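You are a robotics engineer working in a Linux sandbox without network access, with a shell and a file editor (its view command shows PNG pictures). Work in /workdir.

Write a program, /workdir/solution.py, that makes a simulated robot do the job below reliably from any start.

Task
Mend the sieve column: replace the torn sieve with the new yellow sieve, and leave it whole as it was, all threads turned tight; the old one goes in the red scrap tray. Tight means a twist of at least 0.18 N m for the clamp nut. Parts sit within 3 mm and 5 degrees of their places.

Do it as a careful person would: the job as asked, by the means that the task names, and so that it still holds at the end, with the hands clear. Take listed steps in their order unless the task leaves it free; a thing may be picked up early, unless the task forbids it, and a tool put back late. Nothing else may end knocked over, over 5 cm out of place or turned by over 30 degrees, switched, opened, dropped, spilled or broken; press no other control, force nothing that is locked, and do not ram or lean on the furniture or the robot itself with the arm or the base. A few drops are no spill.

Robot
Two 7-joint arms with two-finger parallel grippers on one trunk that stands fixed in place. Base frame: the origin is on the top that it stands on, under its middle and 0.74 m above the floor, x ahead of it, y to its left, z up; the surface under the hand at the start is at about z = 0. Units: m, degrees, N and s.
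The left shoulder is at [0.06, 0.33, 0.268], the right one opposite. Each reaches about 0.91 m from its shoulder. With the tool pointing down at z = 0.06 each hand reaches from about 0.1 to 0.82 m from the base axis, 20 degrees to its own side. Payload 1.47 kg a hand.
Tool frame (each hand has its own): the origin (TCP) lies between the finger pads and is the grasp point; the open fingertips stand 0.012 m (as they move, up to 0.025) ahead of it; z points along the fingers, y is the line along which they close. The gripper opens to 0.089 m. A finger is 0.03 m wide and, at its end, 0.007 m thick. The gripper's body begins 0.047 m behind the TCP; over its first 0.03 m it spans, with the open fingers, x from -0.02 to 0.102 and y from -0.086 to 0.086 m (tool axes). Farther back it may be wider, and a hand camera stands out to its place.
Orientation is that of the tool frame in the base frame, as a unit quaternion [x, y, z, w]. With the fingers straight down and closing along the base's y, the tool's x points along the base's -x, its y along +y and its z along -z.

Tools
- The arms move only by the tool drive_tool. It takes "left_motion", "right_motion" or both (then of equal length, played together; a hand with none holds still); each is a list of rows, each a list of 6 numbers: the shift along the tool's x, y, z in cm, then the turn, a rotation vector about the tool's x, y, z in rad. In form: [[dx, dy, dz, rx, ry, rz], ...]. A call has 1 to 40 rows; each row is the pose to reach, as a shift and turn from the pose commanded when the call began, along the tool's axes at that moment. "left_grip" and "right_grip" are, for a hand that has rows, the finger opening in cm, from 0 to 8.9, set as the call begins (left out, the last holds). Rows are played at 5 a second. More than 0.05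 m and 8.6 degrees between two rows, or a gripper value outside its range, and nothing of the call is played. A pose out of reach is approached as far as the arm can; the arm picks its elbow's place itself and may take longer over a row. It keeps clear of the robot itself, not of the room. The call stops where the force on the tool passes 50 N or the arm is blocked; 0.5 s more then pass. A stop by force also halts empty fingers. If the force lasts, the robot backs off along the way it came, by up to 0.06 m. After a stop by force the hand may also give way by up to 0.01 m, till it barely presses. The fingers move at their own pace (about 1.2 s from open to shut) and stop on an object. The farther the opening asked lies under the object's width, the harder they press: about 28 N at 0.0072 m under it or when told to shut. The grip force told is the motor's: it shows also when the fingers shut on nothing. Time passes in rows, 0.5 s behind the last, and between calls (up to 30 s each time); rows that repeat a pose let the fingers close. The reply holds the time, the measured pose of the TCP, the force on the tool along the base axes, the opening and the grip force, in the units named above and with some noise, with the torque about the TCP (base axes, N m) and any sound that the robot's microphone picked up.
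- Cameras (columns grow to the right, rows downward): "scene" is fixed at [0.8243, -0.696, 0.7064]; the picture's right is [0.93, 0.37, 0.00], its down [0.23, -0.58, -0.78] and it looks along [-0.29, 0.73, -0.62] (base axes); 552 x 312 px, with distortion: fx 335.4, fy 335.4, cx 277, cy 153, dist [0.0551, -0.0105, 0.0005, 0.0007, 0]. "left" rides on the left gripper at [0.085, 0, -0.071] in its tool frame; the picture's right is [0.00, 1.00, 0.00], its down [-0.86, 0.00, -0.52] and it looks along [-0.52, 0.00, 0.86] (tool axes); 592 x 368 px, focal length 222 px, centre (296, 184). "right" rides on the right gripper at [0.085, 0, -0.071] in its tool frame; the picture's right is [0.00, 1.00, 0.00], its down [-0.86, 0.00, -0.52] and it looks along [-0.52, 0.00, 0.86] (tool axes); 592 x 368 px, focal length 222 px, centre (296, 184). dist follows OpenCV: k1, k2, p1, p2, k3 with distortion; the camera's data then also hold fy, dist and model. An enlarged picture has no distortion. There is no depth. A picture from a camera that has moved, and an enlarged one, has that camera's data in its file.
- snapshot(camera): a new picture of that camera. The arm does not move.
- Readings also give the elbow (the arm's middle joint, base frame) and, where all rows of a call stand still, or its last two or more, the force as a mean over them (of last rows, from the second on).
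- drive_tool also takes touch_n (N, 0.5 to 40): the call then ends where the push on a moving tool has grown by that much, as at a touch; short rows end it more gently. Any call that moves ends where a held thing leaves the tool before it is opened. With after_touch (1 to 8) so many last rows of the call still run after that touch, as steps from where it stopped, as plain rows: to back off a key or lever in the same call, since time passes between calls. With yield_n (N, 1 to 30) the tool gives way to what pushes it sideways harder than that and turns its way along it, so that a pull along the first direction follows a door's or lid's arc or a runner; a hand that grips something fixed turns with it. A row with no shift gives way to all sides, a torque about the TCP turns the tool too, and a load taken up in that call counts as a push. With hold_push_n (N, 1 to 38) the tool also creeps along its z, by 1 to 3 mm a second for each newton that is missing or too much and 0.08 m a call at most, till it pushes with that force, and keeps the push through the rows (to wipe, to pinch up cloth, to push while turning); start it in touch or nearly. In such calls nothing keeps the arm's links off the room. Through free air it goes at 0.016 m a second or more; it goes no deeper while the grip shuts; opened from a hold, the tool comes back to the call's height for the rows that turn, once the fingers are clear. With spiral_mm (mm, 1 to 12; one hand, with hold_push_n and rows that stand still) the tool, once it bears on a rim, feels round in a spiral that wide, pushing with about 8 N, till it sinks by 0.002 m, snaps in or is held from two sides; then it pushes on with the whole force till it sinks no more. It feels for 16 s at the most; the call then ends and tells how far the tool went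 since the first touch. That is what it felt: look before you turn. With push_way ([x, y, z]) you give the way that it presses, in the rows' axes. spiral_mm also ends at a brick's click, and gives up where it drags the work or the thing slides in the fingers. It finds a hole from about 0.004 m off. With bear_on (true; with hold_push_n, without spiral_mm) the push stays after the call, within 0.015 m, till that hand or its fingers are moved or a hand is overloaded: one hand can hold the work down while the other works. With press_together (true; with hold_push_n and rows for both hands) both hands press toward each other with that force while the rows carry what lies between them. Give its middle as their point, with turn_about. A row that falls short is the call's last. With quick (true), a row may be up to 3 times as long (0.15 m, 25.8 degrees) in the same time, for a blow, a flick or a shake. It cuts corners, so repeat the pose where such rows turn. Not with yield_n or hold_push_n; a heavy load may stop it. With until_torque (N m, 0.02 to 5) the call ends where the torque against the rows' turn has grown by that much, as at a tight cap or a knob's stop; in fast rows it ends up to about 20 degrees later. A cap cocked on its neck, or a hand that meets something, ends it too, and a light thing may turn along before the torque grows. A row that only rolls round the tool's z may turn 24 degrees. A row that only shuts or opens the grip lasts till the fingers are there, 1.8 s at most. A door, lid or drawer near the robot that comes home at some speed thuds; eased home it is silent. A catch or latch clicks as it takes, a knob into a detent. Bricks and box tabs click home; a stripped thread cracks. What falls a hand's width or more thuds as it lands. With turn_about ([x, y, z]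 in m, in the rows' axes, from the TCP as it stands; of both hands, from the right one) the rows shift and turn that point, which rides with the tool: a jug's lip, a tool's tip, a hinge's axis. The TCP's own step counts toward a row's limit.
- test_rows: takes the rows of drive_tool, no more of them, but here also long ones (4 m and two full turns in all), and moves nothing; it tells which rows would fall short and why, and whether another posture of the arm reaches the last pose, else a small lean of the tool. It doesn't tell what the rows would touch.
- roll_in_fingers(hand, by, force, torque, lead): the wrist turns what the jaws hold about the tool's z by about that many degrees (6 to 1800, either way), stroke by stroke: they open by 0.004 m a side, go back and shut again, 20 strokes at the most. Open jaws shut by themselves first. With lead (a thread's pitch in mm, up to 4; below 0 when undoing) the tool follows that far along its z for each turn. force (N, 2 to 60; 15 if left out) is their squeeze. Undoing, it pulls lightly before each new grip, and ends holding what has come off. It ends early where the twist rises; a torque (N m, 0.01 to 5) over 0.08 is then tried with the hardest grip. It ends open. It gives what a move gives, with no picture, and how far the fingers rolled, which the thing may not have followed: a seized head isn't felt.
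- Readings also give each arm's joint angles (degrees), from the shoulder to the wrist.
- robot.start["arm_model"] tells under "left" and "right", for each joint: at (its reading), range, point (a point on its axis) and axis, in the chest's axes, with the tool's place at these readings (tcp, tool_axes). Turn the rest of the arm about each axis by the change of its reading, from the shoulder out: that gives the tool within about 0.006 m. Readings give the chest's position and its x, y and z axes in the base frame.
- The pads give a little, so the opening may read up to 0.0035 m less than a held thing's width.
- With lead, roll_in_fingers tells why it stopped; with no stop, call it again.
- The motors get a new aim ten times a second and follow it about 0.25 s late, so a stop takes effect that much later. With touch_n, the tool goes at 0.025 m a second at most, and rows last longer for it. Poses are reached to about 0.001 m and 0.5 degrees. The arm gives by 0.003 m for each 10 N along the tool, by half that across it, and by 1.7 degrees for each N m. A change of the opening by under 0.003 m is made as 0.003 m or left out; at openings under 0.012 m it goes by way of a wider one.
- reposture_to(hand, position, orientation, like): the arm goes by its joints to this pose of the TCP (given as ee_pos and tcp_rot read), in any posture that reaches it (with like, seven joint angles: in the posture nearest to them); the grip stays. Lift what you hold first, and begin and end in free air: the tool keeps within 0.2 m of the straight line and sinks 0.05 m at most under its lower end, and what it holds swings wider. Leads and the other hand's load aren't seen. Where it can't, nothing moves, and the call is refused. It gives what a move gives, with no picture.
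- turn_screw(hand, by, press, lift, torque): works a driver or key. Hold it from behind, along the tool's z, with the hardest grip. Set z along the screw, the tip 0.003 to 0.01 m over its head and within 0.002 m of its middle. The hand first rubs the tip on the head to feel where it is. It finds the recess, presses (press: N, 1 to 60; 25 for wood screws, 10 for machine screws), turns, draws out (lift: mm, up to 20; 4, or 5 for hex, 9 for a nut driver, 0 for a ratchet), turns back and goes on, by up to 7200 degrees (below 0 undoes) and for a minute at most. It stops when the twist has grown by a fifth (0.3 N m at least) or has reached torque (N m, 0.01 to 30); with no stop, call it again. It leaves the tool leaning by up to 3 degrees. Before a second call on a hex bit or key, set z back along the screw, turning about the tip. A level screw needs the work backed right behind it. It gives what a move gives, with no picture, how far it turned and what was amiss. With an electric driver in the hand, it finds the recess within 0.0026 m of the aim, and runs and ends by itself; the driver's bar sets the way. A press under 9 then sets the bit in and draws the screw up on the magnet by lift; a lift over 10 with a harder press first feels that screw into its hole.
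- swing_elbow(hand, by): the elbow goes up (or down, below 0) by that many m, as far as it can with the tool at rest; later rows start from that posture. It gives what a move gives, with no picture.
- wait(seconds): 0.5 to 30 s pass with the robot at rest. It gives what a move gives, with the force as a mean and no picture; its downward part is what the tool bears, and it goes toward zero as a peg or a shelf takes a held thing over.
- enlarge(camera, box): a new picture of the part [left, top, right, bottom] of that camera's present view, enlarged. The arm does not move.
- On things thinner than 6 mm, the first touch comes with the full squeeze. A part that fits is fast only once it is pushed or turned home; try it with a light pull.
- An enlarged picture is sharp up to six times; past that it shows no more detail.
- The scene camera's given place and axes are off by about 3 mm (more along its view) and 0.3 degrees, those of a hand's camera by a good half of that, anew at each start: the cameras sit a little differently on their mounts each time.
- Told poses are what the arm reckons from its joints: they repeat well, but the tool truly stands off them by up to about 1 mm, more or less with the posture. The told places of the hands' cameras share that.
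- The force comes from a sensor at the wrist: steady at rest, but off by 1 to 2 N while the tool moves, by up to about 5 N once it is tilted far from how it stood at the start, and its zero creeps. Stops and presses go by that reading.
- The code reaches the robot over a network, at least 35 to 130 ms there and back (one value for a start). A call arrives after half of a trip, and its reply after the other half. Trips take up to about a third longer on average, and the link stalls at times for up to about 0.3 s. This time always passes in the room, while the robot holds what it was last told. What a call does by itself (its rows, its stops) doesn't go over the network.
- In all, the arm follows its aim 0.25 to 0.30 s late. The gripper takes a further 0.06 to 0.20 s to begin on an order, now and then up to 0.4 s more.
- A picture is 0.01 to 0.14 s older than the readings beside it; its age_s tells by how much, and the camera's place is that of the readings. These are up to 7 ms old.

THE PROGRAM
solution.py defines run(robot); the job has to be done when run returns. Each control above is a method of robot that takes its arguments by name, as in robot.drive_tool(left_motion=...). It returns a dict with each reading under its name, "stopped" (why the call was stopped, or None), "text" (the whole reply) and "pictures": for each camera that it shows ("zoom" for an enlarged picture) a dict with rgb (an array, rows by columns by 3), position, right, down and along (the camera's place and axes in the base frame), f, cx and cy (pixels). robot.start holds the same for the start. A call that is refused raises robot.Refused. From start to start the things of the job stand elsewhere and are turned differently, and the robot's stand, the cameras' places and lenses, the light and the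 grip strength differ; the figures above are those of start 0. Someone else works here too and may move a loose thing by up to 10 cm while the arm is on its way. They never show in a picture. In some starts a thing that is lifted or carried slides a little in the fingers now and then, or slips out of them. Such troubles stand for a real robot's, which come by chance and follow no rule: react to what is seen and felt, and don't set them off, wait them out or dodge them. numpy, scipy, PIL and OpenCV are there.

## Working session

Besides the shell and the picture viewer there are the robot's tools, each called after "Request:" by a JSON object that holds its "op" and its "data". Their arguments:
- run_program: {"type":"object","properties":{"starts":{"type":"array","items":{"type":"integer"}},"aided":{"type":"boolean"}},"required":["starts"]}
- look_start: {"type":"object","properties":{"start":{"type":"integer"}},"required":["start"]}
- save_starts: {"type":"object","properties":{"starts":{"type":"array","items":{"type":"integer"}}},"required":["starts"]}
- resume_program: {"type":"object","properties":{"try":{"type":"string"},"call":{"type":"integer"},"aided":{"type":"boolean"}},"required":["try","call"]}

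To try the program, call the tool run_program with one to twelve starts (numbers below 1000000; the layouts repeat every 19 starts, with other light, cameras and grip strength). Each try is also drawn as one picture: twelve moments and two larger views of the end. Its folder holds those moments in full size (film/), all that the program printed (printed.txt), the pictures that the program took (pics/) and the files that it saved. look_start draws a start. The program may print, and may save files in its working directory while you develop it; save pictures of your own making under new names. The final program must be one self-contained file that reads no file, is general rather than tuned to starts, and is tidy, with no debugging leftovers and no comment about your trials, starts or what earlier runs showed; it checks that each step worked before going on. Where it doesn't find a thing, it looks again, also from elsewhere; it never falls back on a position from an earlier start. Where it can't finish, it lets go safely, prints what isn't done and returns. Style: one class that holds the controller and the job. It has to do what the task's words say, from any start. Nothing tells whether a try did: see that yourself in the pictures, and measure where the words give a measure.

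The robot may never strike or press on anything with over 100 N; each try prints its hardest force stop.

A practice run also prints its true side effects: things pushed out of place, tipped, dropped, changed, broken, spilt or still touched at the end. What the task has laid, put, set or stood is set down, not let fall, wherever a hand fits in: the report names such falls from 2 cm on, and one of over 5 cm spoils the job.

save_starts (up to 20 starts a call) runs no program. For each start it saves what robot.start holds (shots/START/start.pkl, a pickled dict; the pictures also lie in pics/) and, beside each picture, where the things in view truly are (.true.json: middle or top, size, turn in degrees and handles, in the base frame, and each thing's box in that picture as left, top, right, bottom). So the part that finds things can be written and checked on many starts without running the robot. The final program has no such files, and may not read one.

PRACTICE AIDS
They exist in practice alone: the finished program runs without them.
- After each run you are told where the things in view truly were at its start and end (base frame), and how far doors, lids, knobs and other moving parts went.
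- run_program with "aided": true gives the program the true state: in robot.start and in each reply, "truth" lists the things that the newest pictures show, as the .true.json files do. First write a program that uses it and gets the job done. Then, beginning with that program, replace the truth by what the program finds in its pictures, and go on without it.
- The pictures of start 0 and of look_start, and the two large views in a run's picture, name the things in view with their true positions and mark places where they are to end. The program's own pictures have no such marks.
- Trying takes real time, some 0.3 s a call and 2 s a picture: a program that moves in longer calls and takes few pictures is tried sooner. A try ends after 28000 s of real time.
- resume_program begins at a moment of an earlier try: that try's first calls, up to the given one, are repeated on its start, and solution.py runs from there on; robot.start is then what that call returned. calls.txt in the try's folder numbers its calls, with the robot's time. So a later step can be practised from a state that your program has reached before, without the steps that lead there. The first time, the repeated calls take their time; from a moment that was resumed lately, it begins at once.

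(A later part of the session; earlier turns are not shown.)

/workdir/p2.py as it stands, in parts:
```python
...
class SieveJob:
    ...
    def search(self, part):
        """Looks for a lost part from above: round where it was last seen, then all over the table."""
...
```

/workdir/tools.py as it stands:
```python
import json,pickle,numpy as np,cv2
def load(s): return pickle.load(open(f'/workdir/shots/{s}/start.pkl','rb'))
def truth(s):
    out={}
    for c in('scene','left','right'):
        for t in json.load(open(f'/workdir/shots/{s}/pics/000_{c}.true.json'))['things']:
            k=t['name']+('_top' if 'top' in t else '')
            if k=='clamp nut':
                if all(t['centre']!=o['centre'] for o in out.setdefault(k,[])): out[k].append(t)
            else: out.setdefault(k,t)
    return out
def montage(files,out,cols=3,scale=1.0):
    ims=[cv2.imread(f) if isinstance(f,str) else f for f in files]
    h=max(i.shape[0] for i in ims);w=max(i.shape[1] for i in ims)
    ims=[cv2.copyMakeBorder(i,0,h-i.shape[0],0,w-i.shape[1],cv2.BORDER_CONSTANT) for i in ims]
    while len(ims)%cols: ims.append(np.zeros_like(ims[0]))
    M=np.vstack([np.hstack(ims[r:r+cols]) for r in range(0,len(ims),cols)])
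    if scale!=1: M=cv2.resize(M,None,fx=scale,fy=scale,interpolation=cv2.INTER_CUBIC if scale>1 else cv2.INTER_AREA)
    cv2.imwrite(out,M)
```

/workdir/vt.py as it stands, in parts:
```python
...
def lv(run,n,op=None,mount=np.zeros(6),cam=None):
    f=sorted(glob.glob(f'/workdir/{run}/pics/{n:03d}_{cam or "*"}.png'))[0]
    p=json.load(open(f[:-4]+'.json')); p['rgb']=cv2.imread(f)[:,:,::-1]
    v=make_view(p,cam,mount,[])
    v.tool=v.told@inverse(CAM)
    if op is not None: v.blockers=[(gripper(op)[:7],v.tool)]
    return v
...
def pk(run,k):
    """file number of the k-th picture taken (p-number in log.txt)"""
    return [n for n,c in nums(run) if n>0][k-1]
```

```bash
cd /workdir && ls runs/016_start26/film runs/016_start21/film; python - <<'E'
from vt import *
for run,ks in (('runs/016_start26',(141,143,144,145,146)),('runs/016_start21',(87,88,92,96,99,102))):
    for k in ks:
        try:
            v=lv(run,pk(run,k)); 
        except Exception as e: print(e); continue
        print(run[-2:],k,v.size,v.told[:3,3],v.told[:3,2], v.f)
E
grep -h 'travel <' runs/016_start26/log.txt | tail -22 | sed 's/  */ /g' | cut -c1-150
```

```text
runs/016_start21/film:
00_0s.png
01_42s.png
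02_75s.png
03_101s.png
04_138s.png
05_177s.png
06_210s.png
07_274s.png
08_343s.png
09_413s.png
10_500s.png
11_528s.png

runs/016_start26/film:
00_0s.png
01_41s.png
02_67s.png
03_108s.png
04_141s.png
05_177s.png
06_231s.png
07_293s.png
08_365s.png
09_466s.png
10_567s.png
11_672s.png
26 141 [592 368] [0.697  0.0905 0.2499] [-0.4916 -0.1563 -0.8567] [742. 742.]
26 143 [592 368] [ 0.6205 -0.058   0.2751] [-0.5096 -0.0733 -0.8573] [1262.8 1262.8]
26 144 [592 368] [ 0.6147 -0.0613  0.2351] [-0.5009 -0.1167 -0.8576] [1118.3 1118.3]
26 145 [592 368] [ 0.6106 -0.0694  0.1942] [-0.5013 -0.1131 -0.8578] [949.3 949.3]
26 146 [592 368] [ 0.609  -0.072   0.1766] [-0.5014 -0.1134 -0.8577] [877.8 877.8]
21 87 [592 368] [0.5455 0.2649 0.1639] [ 0.0749 -0.5132 -0.855 ] [759.1 759.1]
21 88 [592 368] [0.5471 0.0117 0.3049] [-0.1527 -0.5007 -0.852 ] [221.8 221.8]
21 92 [592 368] [0.5505 0.0013 0.2631] [-0.1841 -0.4895 -0.8524] [221.8 221.8]
21 96 [592 368] [ 0.5505 -0.004   0.2313] [-0.1826 -0.4915 -0.8515] [221.8 221.8]
21 99 [592 368] [ 0.5508 -0.0046  0.2062] [-0.1689 -0.4993 -0.8498] [221.8 221.8]
21 102 [592 368] [ 0.5543 -0.0044  0.2872] [-0.1239 -0.5244 -0.8424] [221.8 221.8]
 220 p89 409.7 travel <0.5707 0.0497 0.2400 y1.6 t0.0> [ 1.3608 -0.6417 -0.9 ] q7 -138.2 elb 0.47
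 224 p92 412.2 travel <0.5708 0.0500 0.2060 y1.6 t0.0> [ 0.9639 -0.4478 -1.1 ] q7 -137.6 elb 0.47
 231 p98 417.0 travel <0.5708 0.0499 0.1599 y-37.7 t0.0> [ 1.1562 -0.5764 -0.7488] q7 -100.1 elb 0.47
 238 p100 431.8 travel <0.5182 -0.2959 0.0570 y-75.9 t0.2> [ 0.0469 -0.4921 -0.9554] q7 -99.2 elb 0.54
 247 p104 444.0 travel <0.3300 -0.4200 0.3400 y-98.6 t0.0> [-0.1 0.3 0.5] q7 -94.0 elb 0.53
 249 p104 448.1 travel <0.5520 0.3080 0.0740 y-156.6 t0.0> [1. 0.5 0.3] q7 46.0 elb 0.52
 251 p105 449.6 travel <0.5948 0.3281 0.0757 y-156.6 t0.0> [0.097 0.4968 0.2337] q7 44.0 elb 0.50
 254 p107 451.7 travel <0.5534 0.3100 0.0798 y-127.7 t0.0> [0.4552 0.3638 0.6042] q7 71.5 elb 0.52
 261 p109 466.2 travel <0.5713 0.0506 0.1367 y-123.5 t0.3> [0.4438 0.8477 0.559 ] q7 106.3 elb 0.47
 274 p116 477.9 travel <0.6145 0.0627 0.1554 y-162.9 t0.0> [0.2722 1.1725 0.171 ] q7 66.3 elb 0.44
 277 p118 480.8 travel <0.6519 0.1894 0.0697 y-147.9 t0.0> [-0.2097 0.5935 -0.9072] q7 70.7 elb 0.43
 281 p120 487.1 travel <0.5800 0.1894 0.2700 y-75.1 t0.0> [0.5 1.6935 0.1 ] q7 132.0 elb 0.53
 283 p121 491.2 travel <0.5800 0.1894 0.2700 y164.9 t0.0> [ 0.7 0.5935 -0.2 ] q7 22.5 elb 0.51
 285 p122 495.4 travel <0.5800 0.1894 0.2700 y44.9 t0.0> [ 0.9 0.7935 -0.3 ] q7 -87.2 elb 0.45
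 287 p123 503.9 travel <0.5720 0.2000 0.0990 y44.9 t0.0> [ 0.1 1.1 -0.8] q7 -81.3 elb 0.40
 289 p124 510.9 travel <0.5710 0.1985 0.0949 y134.9 t0.0> [-0.1196 0.8823 -0.8481] q7 3.4 elb 0.45
 292 p126 518.5 travel <0.5709 0.1987 0.0697 y134.9 t0.0> [ 0.8237 0.6776 -0.2377] q7 4.5 elb 0.44
 295 p128 522.8 travel <0.6117 0.2177 0.0697 y-155.0 t0.0> [ 0.1405 0.6585 -0.4377] q7 65.0 elb 0.45
 298 p130 525.7 travel <0.5706 0.1983 0.0737 y-112.7 t0.0> [ 0.1981 0.9875 -0.8276] q7 107.4 elb 0.49
 305 p132 538.7 travel <0.5713 0.0504 0.1600 y-138.4 t0.3> [ 0.5591 1.1713 -0.7235] q7 93.6 elb 0.47
 319 p140 549.9 travel <0.6150 0.0638 0.1794 y-162.6 t0.0> [ 0.7013 0.5984 -0.1281] q7 66.8 elb 0.44
 402 p154 672.3 travel <0.3300 0.4200 0.3400 y-141.6 t0.0> [1. 0.4 0.1] q7 85.2 elb 0.35
```

```bash
cd /workdir && python - <<'E'
import tools
st=tools.load(2)
for h in ('left','right'):
    m=st['arm_model'][h]
    print(m if not isinstance(m,dict) else '\n'.join(f'{k}: {v}' for k,v in m.items()))
E
python - <<'E'
import cv2,numpy as np
a=cv2.imread('/workdir/runs/016_start26/film/10_567s.png');b=cv2.imread('/workdir/runs/016_start21/film/10_500s.png');print(a.shape)
cv2.imwrite('/workdir/v/a.png',np.hstack([a,b]))
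E
```

```text
at: [50.32, -14.85, -12.28, 98.39, -3.22, 96.14, -141.82]
range: [[-175.0, 175.0], [-116.0, 118.0], [-175.0, 175.0], [-3.0, 181.0], [-175.0, 175.0], [-95.0, 178.0], [-175.0, 175.0]]
point: [[0.06, 0.33, 0.0], [0.06, 0.33, 0.0], [0.0121, 0.3878, 0.2833], [0.0523, 0.3567, 0.2964], [0.3164, 0.155, 0.4098], [0.3164, 0.155, 0.4098], [0.3763, 0.1083, 0.3128]]
axis: [[0.0, 0.0, -1.0], [0.7697, 0.6385, 0.0], [0.1636, -0.1972, -0.9666], [0.6208, 0.7821, -0.0545], [-0.7824, 0.6136, -0.1066], [0.617, 0.787, 0.0014], [-0.0006, -0.0013, 1.0]]
slides: [False, False, False, False, False, False, False]
tcp: [0.3764, 0.1085, 0.163]
tool_axes: [[-1.0, -0.0014, -0.0006], [-0.0014, 1.0, 0.0013], [0.0006, 0.0013, -1.0]]
at: [62.9, -43.23, -23.28, 118.24, -16.07, 102.11, -137.98]
range: [[-175.0, 175.0], [-116.0, 118.0], [-175.0, 175.0], [-3.0, 181.0], [-175.0, 175.0], [-95.0, 178.0], [-175.0, 175.0]]
point: [[0.06, -0.33, 0.0], [0.06, -0.33, 0.0], [-0.0314, -0.5087, 0.2135], [0.0031, -0.4868, 0.2465], [0.2546, -0.2889, 0.3911], [0.2546, -0.2889, 0.3911], [0.311, -0.2381, 0.2941]]
axis: [[0.0, 0.0, 1.0], [-0.8902, 0.4555, 0.0], [-0.312, -0.6098, 0.7286], [-0.6866, 0.6748, 0.2707], [0.7262, 0.6548, 0.2095], [-0.6697, 0.7426, 0.0], [-0.0002, -0.0002, -1.0]]
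slides: [False, False, False, False, False, False, False]
tcp: [0.3109, -0.2381, 0.1443]
tool_axes: [[-1.0, -0.0003, 0.0002], [-0.0003, 1.0, -0.0002], [-0.0002, -0.0002, -1.0]]
(400, 640, 3)
```

View /workdir/v/a.png

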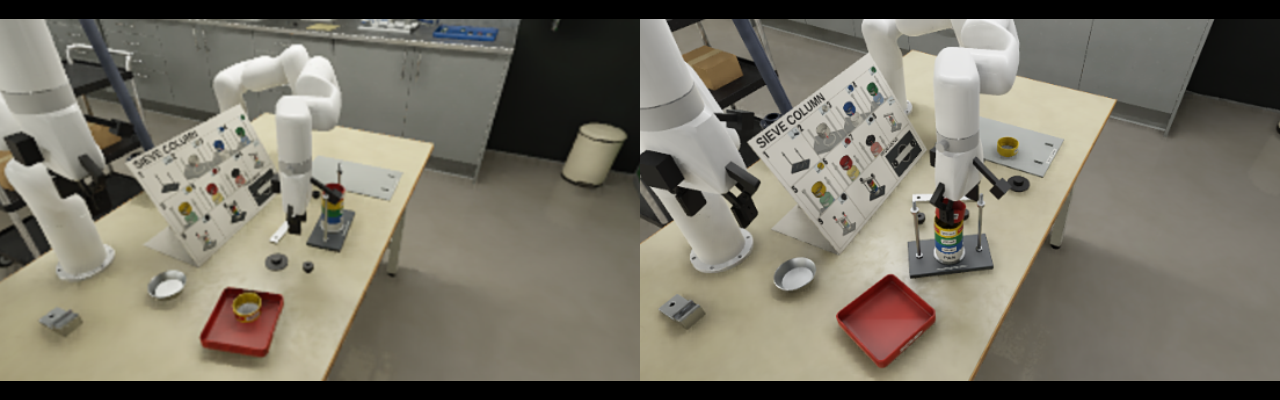

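```bash
cd /workdir && grep -v '  fit q' runs/016_start19/log.txt | awk '$1>=163 && $1<=215' | sed 's/  */ /g' | cut -c1-150; echo; grep -v '  fit q' runs/016_start19/log.txt | awk '$1>=258 && $1<=285' | sed 's/  */ /g' | cut -c1-150
```

```text
 164 p62 341.5 measure_hold True [-0.3923 0.4576 26.7602] [-0.0041 0.0041 -1. ] TRUE d=[ 0.3 0.2 -0.1] yaw 66.0 tilt 0
 164 p62 341.5 set_down right <0.4840 0.0080 0.0000 y30.0 t0.0>
 165 p62 343.2 INDUCED DROP clamp bar <0.5984 -0.1022 0.2041 y65.8 t0.2>
 166 p62 344.7 !! travel the clamp bar slipped out of the fingers
 166 p62 344.7 let_go right
 168 p62 349.5 take_off right clamp bar
 168 p62 349.5 search right clamp bar
 171 p63 355.1 travel <0.5800 -0.1020 0.2700 y-36.3 t0.0> [-0.3 0.6229 -0.6 ] q7 -117.2 elb 0.53
 173 p64 359.3 travel <0.5800 -0.1020 0.2700 y-156.3 t0.0> [-0.3 0.3229 -0.3 ] q7 0.3 elb 0.53
 175 p65 363.3 travel <0.5800 -0.1020 0.2700 y83.7 t0.0> [ 0. -0.1771 -0.1 ] q7 117.5 elb 0.53
 176 p66 363.3 suspects 1934 [385, 386, 388, 381, 315, 373, 419, 386] [[0.599, -0.102, 0.164]]
 176 p66 363.3 confirm right clamp bar <0.5160 0.2400 0.0040 y175.0 t0.0>
 177 p66 391.2 travel <0.3300 -0.4200 0.3400 y141.6 t0.0> [-0.3 -0.2 -0.6] q7 43.2 elb 0.51
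 178 p66 394.2 travel <0.5160 0.2400 0.0890 y-172.9 t0.0> [-0.1 -0. -0.4] q7 16.4 elb 0.55
 179 p67 394.2 recognise (<0.5026 0.2245 0.0174 y173.3 t15.0>,0.4805) TRUE d=[ -95.3 327.1 -141.7] yaw 65.0 tilt 0
 180 p67 398.2 travel <0.5037 0.2251 0.1023 y97.1 t0.0> [0.1274 0.0544 0.0456] q7 -69.5 elb 0.55
 181 p68 398.2 recognise (<0.4908 0.2225 -0.0009 y175.2 t9.0>,0.3568) TRUE d=[-108.1 325.3 -160. ] yaw 65.0 tilt 0
 181 p68 398.2 confirm -> False
 181 p68 398.2 confirm left clamp bar <0.5960 -0.3760 0.0040 y5.0 t0.0>
 182 p68 402.2 travel <0.3300 0.4200 0.3400 y128.8 t0.0> [0.5 0.2 0.1] q7 -61.7 elb 0.53
 183 p68 405.4 travel <0.5960 -0.3760 0.0890 y156.6 t0.0> [-0. 0.1 -1. ] q7 1.7 elb 0.50
 184 p69 405.4 recognise (<0.5821 -0.3818 0.0308 y1.0 t20.3>,0.4542) TRUE d=[ -18.4 -280.7 -128.5] yaw 65.0 tilt 0
 185 p69 409.4 travel <0.5806 -0.3827 0.1155 y66.6 t0.0> [ 0.0202 0.6747 -0.0573] q7 84.3 elb 0.50
 186 p70 409.4 recognise (<0.5787 -0.3812 0.0257 y1.3 t18.7>,0.3102) TRUE d=[ -21.6 -280.1 -133.6] yaw 65.0 tilt 0
 186 p70 409.4 confirm -> False
 186 p70 409.4 confirm right clamp bar <0.5400 0.2320 0.0040 y175.0 t0.0>
 187 p70 414.3 travel <0.3300 -0.4200 0.3400 y141.6 t0.0> [ 0. -0.2 -0.7] q7 60.0 elb 0.46
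 188 p70 417.4 travel <0.5400 0.2320 0.0890 y98.8 t0.0> [ 0.4 0.2 -0.3] q7 -70.3 elb 0.54
 189 p71 417.4 recognise (<0.5427 0.2382 0.0157 y173.3 t17.0>,0.5589) TRUE d=[ -56.7 338.8 -143.6] yaw 65.0 tilt 0
 190 p71 421.4 travel <0.5423 0.2368 0.1004 y-171.2 t0.0> [ 0.0331 0.4109 -0.0493] q7 16.4 elb 0.54
 191 p72 421.4 recognise (<0.5379 0.2187 -0.0005 y175.1 t8.7>,0.3633) TRUE d=[ -61. 321.4 -159.6] yaw 65.0 tilt 0
 191 p72 421.4 confirm -> False
 191 p72 421.4 confirm left clamp bar <0.4280 0.2480 0.0040 y175.0 t0.0>
 192 p72 424.3 travel <0.4280 0.2480 0.0890 y-171.2 t0.0> [0.3 0.4 0.4] q7 21.6 elb 0.56
 193 p73 424.3 recognise (<0.4370 0.2329 0.0342 y178.4 t19.9>,0.4665) TRUE d=[-163.4 335.9 -125.1] yaw 65.0 tilt 0
 194 p73 428.3 travel <0.4356 0.2339 0.1189 y98.8 t0.0> [ 0.3668 -0.0844 0.5996] q7 -65.5 elb 0.56
 195 p74 428.3 recognise (<0.4545 0.2304 0.0283 y175.2 t10.4>,0.3804) TRUE d=[-144.4 333.3 -130.8] yaw 65.0 tilt 0
 195 p74 428.3 confirm -> False
 197 p75 432.8 travel <0.5500 0.0000 0.2700 y26.0 t0.0> [ 0. -0.1 -0.1] q7 -121.2 elb 0.52
 199 p76 436.9 travel <0.5500 0.0000 0.2700 y146.0 t0.0> [ 0.3 0.4 -0.1] q7 -5.4 elb 0.51
 201 p77 441.1 travel <0.5500 0.0000 0.2700 y-94.0 t0.0> [-0.1 -0.3 0. ] q7 109.7 elb 0.51
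 202 p78 441.1 suspects 1892 [268, 197, 302, 405, 32, 161, 162, 41] [[0.599, -0.102, 0.164]]
 202 p78 441.1 confirm left clamp bar <0.7320 0.0720 0.0040 y90.0 t0.0>
 203 p78 466.4 travel <0.7234 0.1162 0.0890 y-79.0 t0.0> [ 0.118 -0.0671 -0.1 ] q7 107.4 elb 0.37
 204 p79 466.4 recognise (<0.7333 0.0589 0.0438 y92.0 t19.0>,0.5866) TRUE d=[ 133.7 159.4 -115.5] yaw 65.0 tilt 0
 205 p79 474.2 travel <0.6988 0.0279 0.1485 y41.0 t0.0> [-0.2505 -0.1772 -0.8816] q7 -112.6 elb 0.37
 206 p80 474.2 recognise (<0.7408 0.0333 0.0018 y89.7 t23.2>,0.3719) TRUE d=[ 139.8 135.3 -157.6] yaw 65.0 tilt 0
 206 p80 474.2 confirm -> False
 206 p80 474.2 confirm left clamp bar <0.6840 -0.0160 0.0040 y55.0 t0.0>
 207 p80 477.9 travel <0.6840 -0.0160 0.1090 y56.0 t0.0> [-0.5 0.4 -0.4] q7 -95.2 elb 0.35
 208 p81 477.9 recognise (<0.6800 -0.0205 0.0063 y58.5 t7.9>,0.174) TRUE d=[ 80.6 82.1 -152.8] yaw 65.0 tilt 0
 208 p81 477.9 confirm -> False
 208 p81 477.9 confirm left clamp bar <0.7320 0.1200 0.0040 y90.0 t0.0>
 209 p81 481.2 travel <0.7320 0.1200 0.0890 y71.0 t0.0> [ 0.2 -0. -0.8] q7 -92.2 elb 0.37
 210 p82 481.2 recognise (<0.7331 0.1315 0.0317 y91.9 t19.0>,0.5323) TRUE d=[ 133.5 232. -127.6] yaw 65.0 tilt 0
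 211 p82 485.3 travel <0.7325 0.1300 0.1164 y161.0 t0.0> [-0.0127 -0.4173 -0.5453] q7 -7.1 elb 0.38
 212 p83 485.3 recognise (<0.7342 0.1478 0.0240 y90.8 t11.2>,0.4147) TRUE d=[ 134.6 249.1 -135.1] yaw 65.0 tilt 0
 212 p83 485.3 confirm -> False
 212 p83 485.3 confirm left clamp bar <0.4680 0.2480 0.0040 y175.0 t0.0>
 213 p83 489.1 travel <0.4680 0.2480 0.0890 y161.0 t0.0> [-0. 0.4 -0.1] q7 -9.6 elb 0.56
 214 p84 489.1 recognise (<0.4851 0.2458 0.0396 y173.8 t17.7>,0.5489) TRUE d=[-115.5 347.6 -119.6] yaw 65.0 tilt 0
 215 p84 493.1 travel <0.4835 0.2456 0.1244 y-109.0 t0.0> [ 0.7576 -0.143 0.3881] q7 81.4 elb 0.56

 258 p106 657.5 travel <0.3300 -0.4200 0.3400 y-82.3 t0.0> [-0.4 -0.6 -0.7] q7 -109.3 elb 0.53
 260 p107 660.0 travel <0.4500 0.2000 0.2700 y-78.4 t0.0> [ 0.4 -0.1 -0.2] q7 121.5 elb 0.56
 262 p108 664.0 travel <0.4500 0.2000 0.2700 y161.6 t0.0> [ 0.4 -0.2 0. ] q7 4.1 elb 0.57
 264 p109 668.2 travel <0.4500 0.2000 0.2700 y41.6 t0.0> [0.4 0.1 0.7] q7 -113.0 elb 0.56
 265 p110 668.2 suspects 1544 [471, 287, 227, 217, 339, 315, 332, 165] [[0.599, -0.102, 0.164]]
 265 p110 668.2 confirm left clamp bar <0.1880 -0.2720 0.0040 y50.0 t0.0>
 268 p110 698.2 !! travel the hand fell short of its goal
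 268 p110 698.2 let_go left
 270 p110 702.5 take_off left clamp bar
 270 p110 702.5 search left clamp bar
 273 p110 711.0 travel <0.3300 0.4200 0.3400 y-177.0 t0.0> [ 0.6 -0.2 -0.5] q7 16.2 elb 0.49
 275 p111 714.2 travel <0.5800 -0.1020 0.2700 y-36.3 t0.0> [ 0. 0.4229 -0.4 ] q7 -118.4 elb 0.53
 277 p112 718.4 travel <0.5800 -0.1020 0.2700 y-156.3 t0.0> [ 0.3 0.5229 -0.2 ] q7 -0.9 elb 0.53
 279 p113 722.4 travel <0.5800 -0.1020 0.2700 y83.7 t0.0> [0.1 0.1229 0. ] q7 116.5 elb 0.53
 280 p114 722.4 suspects 1891 [386, 388, 388, 380, 373, 315, 416, 332] [[0.599, -0.102, 0.164]]
 280 p114 722.4 confirm right clamp bar <0.5080 0.2400 0.0040 y175.0 t0.0>
 281 p114 747.4 travel <0.3300 -0.4200 0.3400 y141.6 t0.0> [-0.6 -0.2 -0.8] q7 45.4 elb 0.50
 282 p114 750.3 travel <0.5080 0.2400 0.0890 y153.0 t0.0> [-0. 0.2 -0.7] q7 -32.8 elb 0.54
 283 p115 750.3 recognise (<0.4911 0.2448 0.0135 y176.6 t12.3>,0.4941) TRUE d=[-107.3 345.9 -145.6] yaw 65.0 tilt 0
 284 p115 754.3 travel <0.4917 0.2439 0.0984 y-117.0 t0.0> [-0.3435 0.7814 -0.5927] q7 45.9 elb 0.52
 285 p116 754.3 recognise (<0.4839 0.2432 0.0270 y175.3 t9.4>,0.3043) TRUE d=[-115.2 344.4 -132. ] yaw 65.0 tilt 0
 285 p116 754.3 confirm -> False
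 285 p116 754.3 confirm left clamp bar <0.5400 0.2400 0.0040 y0.0 t0.0>
```

```bash
cd /workdir && grep -v '  fit q' runs/016_start28/log.txt | awk '$1>=184 && $1<=232' | sed 's/  */ /g' | cut -c1-150; echo; for s in 22 23; do grep -v '  fit q' runs/016_start$s/log.txt | grep -B9 -m1 'no room' | sed 's/  */ /g' | cut -c1-250; done
```

```text
 184 p74 344.3 INDUCED DROP sieve cover <0.4768 -0.0090 0.1643 y130.6 t0.2>
 185 p74 345.9 !! travel the sieve cover slipped out of the fingers
 185 p74 345.9 let_go left
 187 p74 350.5 take_off left sieve cover
 187 p74 350.5 search left sieve cover
 190 p75 356.6 travel <0.4771 -0.0092 0.2700 y-99.1 t0.0> [ 0.2461 -0.0286 0.2 ] q7 121.8 elb 0.54
 192 p76 360.7 travel <0.4771 -0.0092 0.2700 y140.9 t0.0> [ 0.5461 0.2714 -0.7 ] q7 3.5 elb 0.54
 194 p77 364.7 travel <0.4771 -0.0092 0.2700 y20.9 t0.0> [-0.1539 -0.3286 0. ] q7 -114.5 elb 0.54
 195 p78 364.7 suspects 539 [263, 276, 18, 24, 204, 180, 269, 271] [[0.477, -0.011, 0.146]]
 195 p78 364.7 confirm left sieve cover <0.5400 0.2080 0.0270 y-0.0 t0.0>
 196 p78 373.2 travel <0.5400 0.2080 0.0955 y50.9 t0.0> [-0.5 -0. -0.6] q7 -109.3 elb 0.54
 197 p79 373.2 recognise (<0.5548 0.2317 0.0273 y-122.3 t70.1>,0.7949) TRUE d=[ 71.6 233.8 -114.8] yaw 130.0 tilt 0
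 198 p79 378.5 travel <0.5486 0.2228 0.1112 y140.9 t0.0> [ 0.1822 0.2814 -0.6909] q7 -25.1 elb 0.54
 199 p80 378.5 recognise (<0.5570 0.2288 0.0302 y-60.0 t44.7>,0.6817) TRUE d=[ 83.8 232.7 -107.6] yaw 130.0 tilt 0
 199 p80 378.5 confirm -> True
 200 p81 378.5 measure sieve cover True <0.5563 0.2298 0.0285 y-63.3 t43.3> TRUE d=[ 82.3 233.5 -109.2] yaw 130.0 tilt 0
 200 p81 378.5 take_off -> True
 200 p81 378.5 take_off left red sieve
 201 p81 386.3 travel <0.4769 -0.0095 0.1800 y110.9 t0.0> [-0.3402 -0.0035 -0.7 ] q7 -25.1 elb 0.53
 204 p84 386.3 measure_clamp <0.4766 -0.0096 0.0000 y130.8 t0.0> TRUE d=[-0.4 0.4 -0. ] yaw 131.0 tilt 0 
 205 p85 386.3 measure red sieve False <0.4766 -0.0096 0.1100 y130.8 t0.0> seated TRUE d=[ 0.6 0.4 -0. ] yaw 131.0 tilt 0
 205 p85 386.3 search left red sieve
 208 p86 393.3 travel <0.4766 -0.0096 0.2700 y20.8 t0.0> [-0.2409 0.1045 -0.2 ] q7 -114.8 elb 0.54
 210 p87 397.4 travel <0.4766 -0.0096 0.2700 y140.8 t0.0> [-0.3409 0.4045 -0.5 ] q7 3.0 elb 0.54
 212 p88 401.4 travel <0.4766 -0.0096 0.2700 y-99.2 t0.0> [ 0.1591 0.3045 -0.3 ] q7 121.3 elb 0.54
 213 p89 401.4 suspects 55 [344, 427, 335, 342, 313, 428, 357, 450] [[0.476, -0.01, 0.125]]
 213 p89 401.4 confirm left red sieve <0.5325 -0.3230 0.0340 y-60.0 t90.0>
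 214 p89 411.5 travel <0.3300 0.4200 0.3400 y-141.6 t0.0> [-0.5 0.4 -0.9] q7 36.1 elb 0.52
 215 p89 414.7 travel <0.5400 -0.3360 0.1140 y156.6 t0.0> [-0.9 -1.3 -0.5] q7 15.0 elb 0.54
 216 p90 414.7 recognise (<0.5331 -0.3132 0.0531 y59.8 t103.8>,0.4668) TRUE d=[ 50.9 -316.3 -75.5] yaw 131.0 tilt 0
 217 p90 420.6 travel <0.5269 -0.3263 0.1295 y-113.4 t0.0> [-0.8864 -0.4652 -0.785 ] q7 -69.4 elb 0.55
 218 p91 420.6 recognise (<0.5271 -0.3249 0.0572 y-90.1 t107.4>,0.2723) TRUE d=[ 51.4 -300.6 -72.3] yaw 131.0 tilt 0
 218 p91 420.6 confirm -> False
 218 p91 420.6 confirm right red sieve <0.4840 -0.4240 0.0040 y0.0 t0.0>
 219 p91 427.5 travel <0.4840 -0.4240 0.0990 y-128.4 t0.0> [-1.4 -0.5 -0.3] q7 -67.1 elb 0.56
 220 p92 427.5 recognise (<0.4899 -0.4192 0.0457 y89.1 t130.5>,0.2644) TRUE d=[ 14.5 -397.8 -89.1] yaw 131.0 tilt 0
 220 p92 427.5 confirm -> False
 220 p92 427.5 confirm right red sieve <0.5565 -0.3330 0.0340 y60.0 t90.0>
 221 p92 431.9 travel <0.5640 -0.3200 0.1140 y-113.4 t0.0> [-1.1 -0.2 -1.2] q7 -71.6 elb 0.54
 222 p93 431.9 recognise (<0.5627 -0.3339 0.0384 y0.5 t78.1>,0.2861) TRUE d=[ 101.3 -324.9 -83.5] yaw 131.0 tilt 0
 222 p93 431.9 confirm -> False
 222 p93 431.9 confirm right red sieve <0.4840 -0.3040 0.0340 y-0.0 t0.0>
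 223 p93 437.2 travel <0.4840 -0.3040 0.0990 y-173.4 t0.0> [-1.1 -0.9 -0.5] q7 -5.1 elb 0.56
 224 p94 437.2 recognise (<0.4935 -0.3241 0.0229 y150.5 t57.0>,0.4717) TRUE d=[ 5.6 -310.1 -93.9] yaw 131.0 tilt 0
 225 p94 445.0 travel <0.4816 -0.3201 0.1111 y96.6 t0.0> [-0.7024 -0.8429 -0.9989] q7 84.5 elb 0.56
 226 p95 445.0 recognise (<0.4951 -0.3250 0.0222 y148.6 t62.3>,0.2601) TRUE d=[ 6.4 -311.2 -95.8] yaw 131.0 tilt 0
 226 p95 445.0 confirm -> False
 229 p96 454.6 travel <0.5500 0.0000 0.2700 y94.0 t0.0> [0.2 0.5 0.3] q7 118.3 elb 0.52
 231 p97 458.7 travel <0.5500 0.0000 0.2700 y-146.0 t0.0> [0.2 0.5 0.5] q7 2.3 elb 0.52

 410 p177 743.0 put_on -> False
 410 p177 743.0 put_on left sieve cover
 413 p180 743.0 measure_clamp <0.4877 0.1499 0.0000 y147.4 t0.0> TRUE d=[-0.3 -0.1 0. ] yaw 148.0 tilt 0 
 414 p181 743.0 measure sieve cover True <0.4880 0.1485 0.1361 y177.3 t0.0> seated TRUE d=[-0. -0.5 1.6] yaw 166.0 tilt 0
 414 p181 743.0 put_on -> True
 414 p181 743.0 put_on left clamp bar
 415 p181 746.3 travel <0.4237 0.0447 0.0501 y114.0 t0.0> [ 0.3185 -0.9595 -0.694 ] q7 21.1 elb 0.31
 418 p184 746.3 measure clamp bar True <0.4278 0.0498 -0.0078 y150.0 t17.5> TRUE d=[ 3.1 4.5 -8. ] yaw 150.0 tilt 0
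 418 p184 746.3 turn left clamp bar list12 list1
 418 p184 746.3 !! plan_turn the hand has no room to take the clamp bar
 391 p175 653.8 suspects 1649 [143, 142, 144, 158, 143, 161, 159, 223] [[0.667, -0.017, 0.149]]
 391 p175 653.8 confirm right clamp bar <0.6520 0.0080 0.0040 y30.0 t0.0>
 392 p175 679.1 travel <0.6520 0.0080 0.0890 y91.1 t0.0> [ 0.8 -0.1 0.2] q7 116.7 elb 0.41
 393 p176 679.1 recognise (<0.6558 0.0076 0.0024 y29.5 t3.3>,0.7479) TRUE d=[ -10.9 24.6 -141.6] yaw -140.0 tilt 0
 394 p176 683.0 travel <0.6561 0.0076 0.0874 y-178.9 t0.0> [ 0.2282 -0.2931 0.3639] q7 32.6 elb 0.40
 395 p177 683.0 recognise (<0.6541 0.0080 0.0004 y28.1 t3.9>,0.7016) TRUE d=[ -12.8 24.7 -143.6] yaw -140.0 tilt 0
 395 p177 683.0 confirm -> True
 398 p180 683.0 measure clamp bar True <0.6528 0.0093 -0.0027 y28.9 t10.6> TRUE d=[ -13.7 25.5 -146.8] yaw -140.0 tilt 0
 398 p180 683.0 turn right clamp bar list12 list1
 398 p180 683.0 !! plan_turn the hand has no room to take the clamp bar
```

```bash
cd /workdir && cat > slides.py <<'E'
import re,sys,glob,numpy as np
for f in sorted(glob.glob(f'runs/{sys.argv[1]}_start*/log.txt')):
    out=[];cur=None
    for l in open(f):
        m=re.search(r' take (left|right) (.*?) <',l)
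        if m: cur=[m.group(2).replace('clamp ','').replace('sieve','').strip(),[]]; out.append(cur)
        m=re.search(r'measure_hold (\w+) \[(.*?)\] \[(.*?)\]',l)
        if m and cur: cur[1].append(np.r_[np.array(m.group(2).split(),float),np.array(m.group(3).split(),float)])
        if 'slipped' in l and cur: cur[0]+='!DROP'
    s=[]
    for n,h in out:
        d=np.abs(np.array(h)-h[0]).max(0) if h else np.zeros(6)
        s.append(n+('(%.0fmm %.0fdeg)'%(d[:3].max(),57*d[3:].max()) if d[:3].max()>1.8 or d[3:].max()>.04 else ''))
    print(f.split('/')[1][4:],' '.join(s))
E
python slides.py 016; grep -v '  fit q' runs/016_start30/log.txt | awk '$1>=252 && $1<=312' | grep -v 'travel <' | sed 's/  */ /g' | cut -c1-150
```

```text
start19 nut nut bar!DROP
start20 nut!DROP nut!DROP bar cover!DROP cover red torn yellow red cover bar
start21 nut nut bar cover!DROP red red red red red red red
start22 nut nut!DROP bar(3mm 0deg) cover red torn yellow red!DROP red cover!DROP cover
start23 nut nut bar!DROP cover red torn!DROP torn yellow red cover bar!DROP
start24 nut nut bar cover red torn yellow red cover bar nut nut
start25 nut nut bar cover red torn yellow red cover bar nut nut
start26 nut nut bar cover red torn yellow red cover cover cover cover cover cover cover cover cover cover cover cover
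start27 nut nut bar cover red torn yellow red cover bar nut nut
start28 nut nut bar cover!DROP
start29 nut nut bar cover(7mm 0deg) red torn yellow red red cover bar nut nut
start30 nut nut bar cover red torn yellow!DROP yellow!DROP yellow red cover bar nut nut
 252 p106 462.3 measure yellow sieve True <0.5317 0.3048 0.0061 y85.0 t0.0> TRUE d=[-0.3 -0.2 0.1] yaw 86.0 tilt 0
 257 p107 470.1 measure_hold True [ 0.5981 0.008 29.5867] [-0.0118 -0.0058 -0.9999] TRUE d=[-0.4 0.6 0.3] yaw 86.0 tilt 0
 257 p107 470.1 insert left <0.4574 -0.0752 0.0860 y21.4 t0.0>
 258 p107 470.1 STOP stopped in row 7 (left hand): the held thing left the tool; the commanded pose is now the measured o
 258 p107 470.1 HEARD : thud
 258 p107 473.0 !! travel the yellow sieve slipped out of the fingers
 258 p107 473.0 let_go left
 260 p107 478.3 put_on left yellow sieve
 260 p107 478.3 search left yellow sieve
 268 p111 494.3 suspects 18 [5, 5, 17, 17, 15, 23, 29, 15] [[0.536, 0.306, 0.021]]
 268 p111 494.3 confirm left yellow sieve <0.5320 0.3040 0.0040 y0.0 t0.0>
 270 p112 501.9 recognise (<0.5356 0.3071 0.0049 y0.0 t3.6>,0.8731) TRUE d=[-0.1 0.2 -1.1] yaw 93.0 tilt 0
 272 p113 508.9 recognise (<0.5361 0.3060 0.0046 y-0.0 t1.3>,0.8168) TRUE d=[ 0. -0.3 -1.5] yaw 93.0 tilt 0
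 272 p113 508.9 confirm -> True
 274 p114 516.8 measure yellow sieve True <0.5357 0.3058 0.0060 y-0.0 t0.0> TRUE d=[-0.3 -0.2 0. ] yaw 93.0 tilt 0
 274 p114 516.8 read_label left yellow sieve
 276 p115 518.3 measure yellow sieve True <0.5351 0.3058 0.0057 y-0.0 t0.0> TRUE d=[-0.9 -0.2 -0.3] yaw 93.0 tilt 0
 277 p116 518.3 plan -> (<0.5351 0.3058 0.0352 y-128.6 t0.0>,<0.4574 -0.0752 0.0860 y21.4 t0.0>)
 277 p116 518.3 take left yellow sieve <0.5351 0.3058 0.0352 y-128.6 t0.0> 0.06
 279 p117 520.4 measure yellow sieve True <0.5356 0.3056 0.0060 y94.0 t0.0> TRUE d=[-0.4 -0.4 0. ] yaw 93.0 tilt 0
 284 p118 528.0 measure_hold True [ 0.1275 0.1601 29.7398] [-0.004 -0.001 -1. ] TRUE d=[-0. 0.3 0.7] yaw 93.0 tilt 0
 284 p118 528.0 insert left <0.4574 -0.0752 0.0860 y21.4 t0.0>
 285 p118 528.0 STOP stopped in row 5 (left hand): the held thing left the tool; the commanded pose is now the measured o
 285 p118 530.3 !! travel the yellow sieve slipped out of the fingers
 285 p118 530.3 let_go left
 287 p118 535.4 put_on left yellow sieve
 287 p118 535.4 search left yellow sieve
 295 p122 549.1 suspects 18 [3, 3, 17, 29, 15, 24, 29, 15] [[0.538, 0.306, 0.021]]
 295 p122 549.1 confirm left yellow sieve <0.5400 0.3040 0.0040 y0.0 t0.0>
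 297 p123 557.8 recognise (<0.5374 0.3066 0.0057 y-0.0 t0.5>,0.9118) TRUE d=[-0.4 0.6 -0.3] yaw 83.0 tilt 0
 299 p124 563.9 recognise (<0.5374 0.3062 0.0060 y0.0 t0.5>,0.8987) TRUE d=[-0.5 0.3 -0. ] yaw 83.0 tilt 0
 299 p124 563.9 confirm -> True
 300 p125 563.9 measure yellow sieve True <0.5374 0.3062 0.0059 y0.0 t0.0> TRUE d=[-0.6 0.2 -0.1] yaw 83.0 tilt 0
 300 p125 563.9 read_label left yellow sieve
 302 p126 572.1 measure yellow sieve True <0.5375 0.3067 0.0058 y0.0 t0.0> TRUE d=[-0.5 0.7 -0.2] yaw 83.0 tilt 0
 303 p127 572.1 plan -> (<0.5375 0.3067 0.0353 y126.4 t0.0>,<0.4574 -0.0752 0.0860 y21.4 t0.0>)
 303 p127 572.1 take left yellow sieve <0.5375 0.3067 0.0353 y126.4 t0.0> 0.06
 305 p128 574.0 measure yellow sieve True <0.5375 0.3065 0.0058 y81.0 t0.0> TRUE d=[-0.5 0.5 -0.2] yaw 83.0 tilt 0
 310 p129 581.9 measure_hold True [ 0.1308 0.0317 29.117 ] [-0.0064 -0.0048 -1. ] TRUE d=[-0.5 0.5 0.5] yaw 83.0 tilt 0
 310 p129 581.9 insert left <0.4574 -0.0752 0.0860 y21.4 t0.0>
 312 p130 589.0 measure_hold True [-0.0476 0.1787 29.1177] [-0.0042 -0.003 -1. ] TRUE d=[ 0.1 0.3 -0.3] yaw 23.0 tilt 0
```

```bash
cd /workdir && grep -v '  fit q' runs/016_start29/log.txt | grep -A9 'take .* sieve cover' | head -10 | sed 's/  */ /g' | cut -c1-150; grep -v '  fit q' runs/016_start29/log.txt | grep -A24 'take .* red sieve' | sed -n 26,62p | grep -v 'travel <' | sed 's/  */ /g' | cut -c1-150;  grep 'measure_clamp\|clamp ' runs/016_start19/log.txt | grep -o 'suspects.*\[\[.*' | sed 's/.*\[\[//' | uniq -c; grep -n 'suspects' runs/016_start19/log.txt | awk '{print $2,$4,$(NF-2),$(NF-1)}' | tr '\n' ';'
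```

```text
 178 p74 331.6 take left sieve cover <0.4443 -0.0525 0.1708 y-121.4 t0.0> 0.026
 179 p74 336.2 travel <0.4443 -0.0525 0.2158 y-121.4 t0.0> [-0.6438 0.3416 0.5177] q7 100.7 elb 0.54
 180 p75 336.2 measure sieve cover True <0.4445 -0.0525 0.1354 y73.6 t0.0> seated TRUE d=[0.5 0.5 0.9] yaw 74.0 tilt 0
 185 p76 344.0 measure_hold True [-0.4645 0.0875 36.1414] [ 0.0013 0.0037 -1. ] TRUE d=[ 0.3 -0.4 0.2] yaw 73.0 tilt 0
 185 p76 344.0 set_down left <0.5560 0.1400 0.0000 y90.0 t0.0>
 186 p76 349.4 travel <0.5559 0.1405 0.0611 y-104.9 t0.2> [-0.5933 0.8382 -0.3414] q7 85.8 elb 0.51
 187 p77 349.4 measure_hold True [-0.3213 0.1373 43.0519] [ 0.0049 0.0025 -1. ] TRUE d=[-0.5 0.1 0.2] yaw 93.0 tilt 0
 189 p77 353.1 lower 0.0002477 [-0.6, -0.2, -0.3] [-0.1922 0.2293]
 189 p77 353.1 release left
 191 p77 356.4 take_off -> False
--
 275 p119 474.5 take left red sieve <0.4479 0.1643 0.0292 y133.5 t0.0> 0.06
 277 p120 478.9 measure red sieve True <0.4481 0.1647 -0.0005 y90.0 t0.0> TRUE d=[-0.9 -0.3 -0.5] yaw 83.0 tilt 0
 282 p121 486.5 measure_hold True [-0.5385 0.0427 28.9665] [-0.0066 -0.0015 -1. ] TRUE d=[-0.2 -0.2 -0.4] yaw 83.0 tilt 0
 282 p121 486.5 insert left <0.4441 -0.0525 0.1100 y73.5 t0.0>
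 284 p122 492.6 measure_hold True [-0.9584 0.2973 29.283 ] [-0.008 -0.0017 -1. ] TRUE d=[-0.7 0.4 -0.2] yaw 62.0 tilt 0
 287 p125 492.6 measure_clamp <0.4442 -0.0524 0.0000 y73.5 t0.0> TRUE d=[ 0.2 0.6 -0. ] yaw 74.0 tilt 0 
 290 p125 497.6 lower -0.000176 [-0.4, -0.4, -0.1] [ 0.1391 -0.6482]
 290 p125 497.6 release left
 292 p125 500.8 put_on -> False
 292 p125 500.8 put_on left red sieve
 295 p128 500.8 measure_clamp <0.4442 -0.0524 0.0000 y73.6 t0.0> TRUE d=[ 0.2 0.6 -0. ] yaw 74.0 tilt 0 
 296 p129 500.8 measure red sieve True <0.4446 -0.0529 0.1096 y73.3 t0.0> seated TRUE d=[-0.4 0.1 -0.4] yaw 62.0 tilt 0
 296 p129 500.8 read_label left red sieve
 298 p130 504.4 measure red sieve True <0.4444 -0.0533 0.1091 y73.3 t0.0> seated TRUE d=[-0.6 -0.3 -0.9] yaw 62.0 tilt 0
 299 p131 504.4 plan -> (<0.4444 -0.0533 0.1386 y118.6 t0.0>,<0.4442 -0.0524 0.1100 y73.6 t0.0>)
 299 p131 504.4 take left red sieve <0.4444 -0.0533 0.1386 y118.6 t0.0> 0.06
 301 p132 507.6 measure red sieve True <0.4445 -0.0532 0.1095 y61.3 t0.0> seated TRUE d=[-0.5 -0.2 -0.5] yaw 62.0 tilt 0
 306 p133 515.4 measure_hold True [-0.3554 0.3465 29.2197] [-0.0056 -0.0016 -1. ] TRUE d=[-0.9 -0.3 -0.1] yaw 62.0 tilt 0
 306 p133 515.4 insert left <0.4442 -0.0524 0.1100 y73.6 t0.0>
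 308 p134 518.6 measure_hold True [-0.7387 0.1783 29.0739] [-0.0042 -0.0014 -1. ] TRUE d=[-0.5 0.1 0.4] yaw 74.0 tilt 0
 311 p137 518.6 measure_clamp <0.4439 -0.0524 0.0000 y73.5 t0.0> TRUE d=[-0.1 0.6 -0. ] yaw 74.0 tilt 0 
 314 p137 523.5 lower 0.0002264 [-0.4, -0.2, 0.0] [ 0.2671 -0.7976]
 314 p137 523.5 release left
 316 p137 526.8 put_on -> False
 316 p137 526.8 put_on left red sieve
 319 p140 526.8 measure_clamp <0.4442 -0.0527 0.0000 y73.5 t0.0> TRUE d=[ 0.2 0.3 -0. ] yaw 74.0 tilt 0 
 320 p141 526.8 measure red sieve True <0.4443 -0.0535 0.1096 y73.2 t0.0> seated TRUE d=[-0.7 0.5 -0.4] yaw 74.0 tilt 0
 320 p141 526.8 read_label left red sieve
 322 p142 530.0 measure red sieve True <0.4441 -0.0535 0.1092 y73.2 t0.0> seated TRUE d=[-0.9 0.5 -0.8] yaw 74.0 tilt 0
 323 p143 530.0 put_on -> True
176 363.3 [[0.599, -0.102,;202 441.1 [[0.599, -0.102,;224 510.2 [[0.599, -0.102,;243 587.4 [[0.599, -0.102,;265 668.2 [[0.599, -0.102,;280 722.4 [[0.599, -0.102,;305 792.8 [[0.599, -0.102,;323 846.1 [[0.599, -0.102,;350 920.8 [[0.599, -0.102,;374 1004.4 [[0.599, -0.102,;393 1075.4 [[0.599, -0.102,;411 1133.8 [[0.599, -0.102,;437 1208.6 [[0.599, -0.102,;461 1290.6 [[0.599, -0.102,;482 1368.7 [[0.599, -0.102,;510 1446.8 [[0.599, -0.102,;534 1524.8 [[0.599, -0.102,;553 1589.9 [[0.599, -0.102,;575 1661.9 [[0.599, -0.102,;590 1711.9 [[0.599, -0.102,;614 1782.6 [[0.599, -0.102,;637 1848.9 [[0.599, -0.102,;662 1918.3 [[0.599, -0.102,;684 1990.9 [[0.599, -0.102,;709 2058.2 [[0.599, -0.102,;739 2148.2 [[0.599, -0.102,;759 2219.5 [[0.599, -0.102,;781 2298.2 [[0.599, -0.102,;808 2388.9 [[0.6, -0.145,;
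```

```bash
cd /workdir && grep -v '  fit q' runs/016_start19/log.txt | awk '$1>=781 && $1<=808' | sed 's/  */ /g' | cut -c1-130; grep -v '  fit q' runs/016_start20/log.txt | grep -E 'recognise|confirm ->|suspects' | sed 's/  */ /g' | cut -c1-130 | awk '{printf "%s %s %s %s %s %s %s %s\n",$1,$2,$4,$5,$6,$7,$8,$9}' | head -44
```

```text
 781 p334 2298.2 suspects 1519 [471, 287, 236, 214, 315, 345, 332, 372] [[0.599, -0.102, 0.164]]
 781 p334 2298.2 confirm left clamp bar <0.1880 -0.2720 0.0040 y50.0 t0.0>
 782 p334 2324.6 travel <0.2256 -0.2968 0.2890 y146.6 t0.0> [ 0.447 0.0945 -0.2 ] q7 58.7 elb 0.43
 783 p335 2324.6 recognise (<0.1693 -0.2820 0.0246 y49.7 t14.8>,0.1146) TRUE d=[-428.5 -180.3 -134.6] yaw 65.0 tilt 0
 783 p335 2324.6 confirm -> False
 783 p335 2324.6 confirm left clamp bar <0.7240 0.1040 0.0040 y90.0 t0.0>
 784 p335 2330.0 travel <0.7240 0.1040 0.0890 y-153.4 t0.0> [-0.2 0.6 -1.6] q7 61.2 elb 0.35
 785 p336 2330.0 recognise (<0.7353 0.1002 0.0109 y91.1 t30.3>,0.5457) TRUE d=[ 133.8 201.4 -148.8] yaw 66.0 tilt 0
 786 p336 2334.0 travel <0.7328 0.1004 0.0952 y116.6 t0.0> [-0.0017 0.1706 -0.4298] q7 -29.9 elb 0.33
 787 p337 2334.0 recognise (<0.7164 0.1095 -0.0003 y90.0 t7.3>,0.3677) TRUE d=[ 118.1 210.6 -159.3] yaw 66.0 tilt 0
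 787 p337 2334.0 confirm -> False
 787 p337 2334.0 confirm left clamp bar <0.7240 0.0240 0.0040 y90.0 t0.0>
 788 p337 2339.7 travel <0.6799 0.0150 0.0890 y11.6 t0.0> [-0.3136 -0.0784 -1.3 ] q7 -120.7 elb 0.33
 789 p338 2339.7 recognise (<0.7251 0.0303 0.0187 y97.3 t29.5>,0.6505) TRUE d=[ 123.8 130.3 -140.9] yaw 66.0 tilt 0
 790 p338 2348.5 travel <0.7255 0.0742 0.1031 y-93.4 t0.0> [-0.5036 0.3275 -0.9533] q7 110.3 elb 0.35
 791 p339 2348.5 recognise (<0.7179 0.0282 0.0188 y89.7 t6.9>,0.3704) TRUE d=[ 118.9 129.8 -140.3] yaw 66.0 tilt 0
 791 p339 2348.5 confirm -> False
 791 p339 2348.5 confirm left clamp bar <0.7240 -0.0240 0.0040 y90.0 t0.0>
 792 p339 2353.5 travel <0.3300 0.4200 0.3400 y-141.6 t0.0> [-0.3 0.5 -0.3] q7 24.5 elb 0.53
 794 p339 2360.3 travel <0.7281 -0.0688 0.0890 y95.3 t0.0> [-0.0206 -0.0891 -0.7 ] q7 102.3 elb 0.33
 795 p340 2360.3 recognise (<0.7197 -0.0416 0.0413 y91.0 t18.1>,0.4779) TRUE d=[ 120.9 61. -118. ] yaw 66.0 tilt 0
 798 p340 2370.3 travel <0.6790 -0.0212 0.1260 y-24.7 t0.0> [0.0152 1.3714 3.7596] q7 -120.5 elb 0.39
 799 p341 2370.3 recognise (<0.7210 -0.0252 0.0300 y90.1 t17.8>,0.4304) TRUE d=[ 119.4 119.8 -129.2] yaw 52.0 tilt 0
 799 p341 2370.3 confirm -> False
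 801 p341 2377.4 travel <0.3300 -0.4200 0.3400 y-69.7 t0.0> [ 0.5 -0.1 -0.2] q7 -130.7 elb 0.53
 803 p342 2380.8 travel <0.5500 0.4200 0.2700 y-49.6 t0.0> [ 0.2 0.2 -0.8] q7 120.4 elb 0.56
 805 p343 2385.0 travel <0.5500 0.4200 0.2700 y-169.6 t0.0> [ 0.4 -0.2 -1.1] q7 0.7 elb 0.56
 807 p344 2388.9 travel <0.5500 0.4200 0.2700 y70.4 t0.0> [ 0.3 -0.3 -1.1] q7 -119.5 elb 0.56
 808 p345 2388.9 suspects 1524 [463, 347, 298, 373, 473, 347, 237, 435] [[0.6, -0.145, 0.164]]
 808 p345 2388.9 confirm left clamp bar <0.2520 -0.4080 0.0040 y60.0 t0.0>
85 p33 suspects 731 [332, 309, 255, 344,
87 p34 recognise (<0.2388 0.2256 0.0387 y94.5 t111.2>,0.6374)
89 p35 recognise (<0.2493 0.2393 0.0435 y90.1 t93.8>,0.5395)
89 p35 confirm -> False   
91 p36 recognise (<0.6987 -0.0146 0.0077 y-180.0 t74.3>,0.638)
93 p37 recognise (<0.7006 -0.0136 0.0040 y179.9 t60.0>,0.4723)
93 p37 confirm -> False   
96 p38 recognise (<0.2715 0.1616 0.0400 y4.1 t117.4>,0.7674)
98 p39 recognise (<0.2815 0.1538 0.0163 y165.1 t58.6>,0.5029)
98 p39 confirm -> False   
100 p40 recognise (<0.6986 -0.0909 0.0109 y179.9 t86.1>,0.638)
102 p41 recognise (<0.7008 -0.0988 0.0037 y-180.0 t60.4>,0.4825)
102 p41 confirm -> False   
109 p45 suspects 740 [258, 238, 277, 281,
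112 p46 recognise (<0.2823 0.1705 0.0162 y179.2 t66.2>,0.6913)
116 p47 recognise (<0.2628 0.1554 0.0190 y4.6 t110.1>,0.5454)
116 p47 confirm -> False   
120 p48 recognise (<0.6911 0.1453 0.0107 y-180.0 t68.6>,0.4617)
122 p49 recognise (<0.7004 0.1437 0.0260 y-179.9 t80.4>,0.3205)
122 p49 confirm -> False   
124 p50 recognise (<0.6556 0.0028 0.0101 y3.0 t85.5>,0.4093)
126 p51 recognise (<0.6801 0.0165 0.0359 y180.0 t120.3>,0.3746)
126 p51 confirm -> False   
129 p52 recognise (<0.6916 -0.0793 0.0278 y179.9 t107.5>,0.6196)
131 p53 recognise (<0.6924 -0.0804 0.0251 y-0.0 t107.4>,0.4044)
131 p53 confirm -> False   
138 p57 suspects 676 [254, 248, 267, 479,
140 p58 recognise (<0.2663 0.1463 0.0273 y3.1 t121.1>,0.7369)
142 p59 recognise (<0.2792 0.1564 0.0098 y-176.8 t85.4>,0.527)
142 p59 confirm -> False   
145 p60 recognise (<0.2726 0.1226 0.0328 y3.7 t122.0>,0.6146)
147 p61 recognise (<0.2670 0.1396 0.0266 y3.1 t87.9>,0.5639)
147 p61 confirm -> False   
149 p62 recognise (<0.3219 -0.0019 0.0244 y150.1 t60.4>,0.7171)
151 p63 recognise (<0.3107 -0.0169 0.0118 y150.1 t60.6>,0.5826)
151 p63 confirm -> False   
153 p64 recognise (<0.3126 -0.2628 0.0063 y-162.8 t67.6>,0.4886)
155 p65 recognise (<0.3146 -0.2634 0.0112 y-163.0 t67.7>,0.3829)
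155 p65 confirm -> False   
163 p69 suspects 644 [258, 248, 267, 100,
165 p70 recognise (<0.2869 0.1378 0.0512 y2.4 t120.4>,0.5542)
167 p71 recognise (<0.2786 0.1485 0.0390 y3.2 t120.2>,0.3539)
167 p71 confirm -> False   
169 p72 recognise (<0.3032 0.0232 0.0146 y148.7 t54.8>,0.5731)
```

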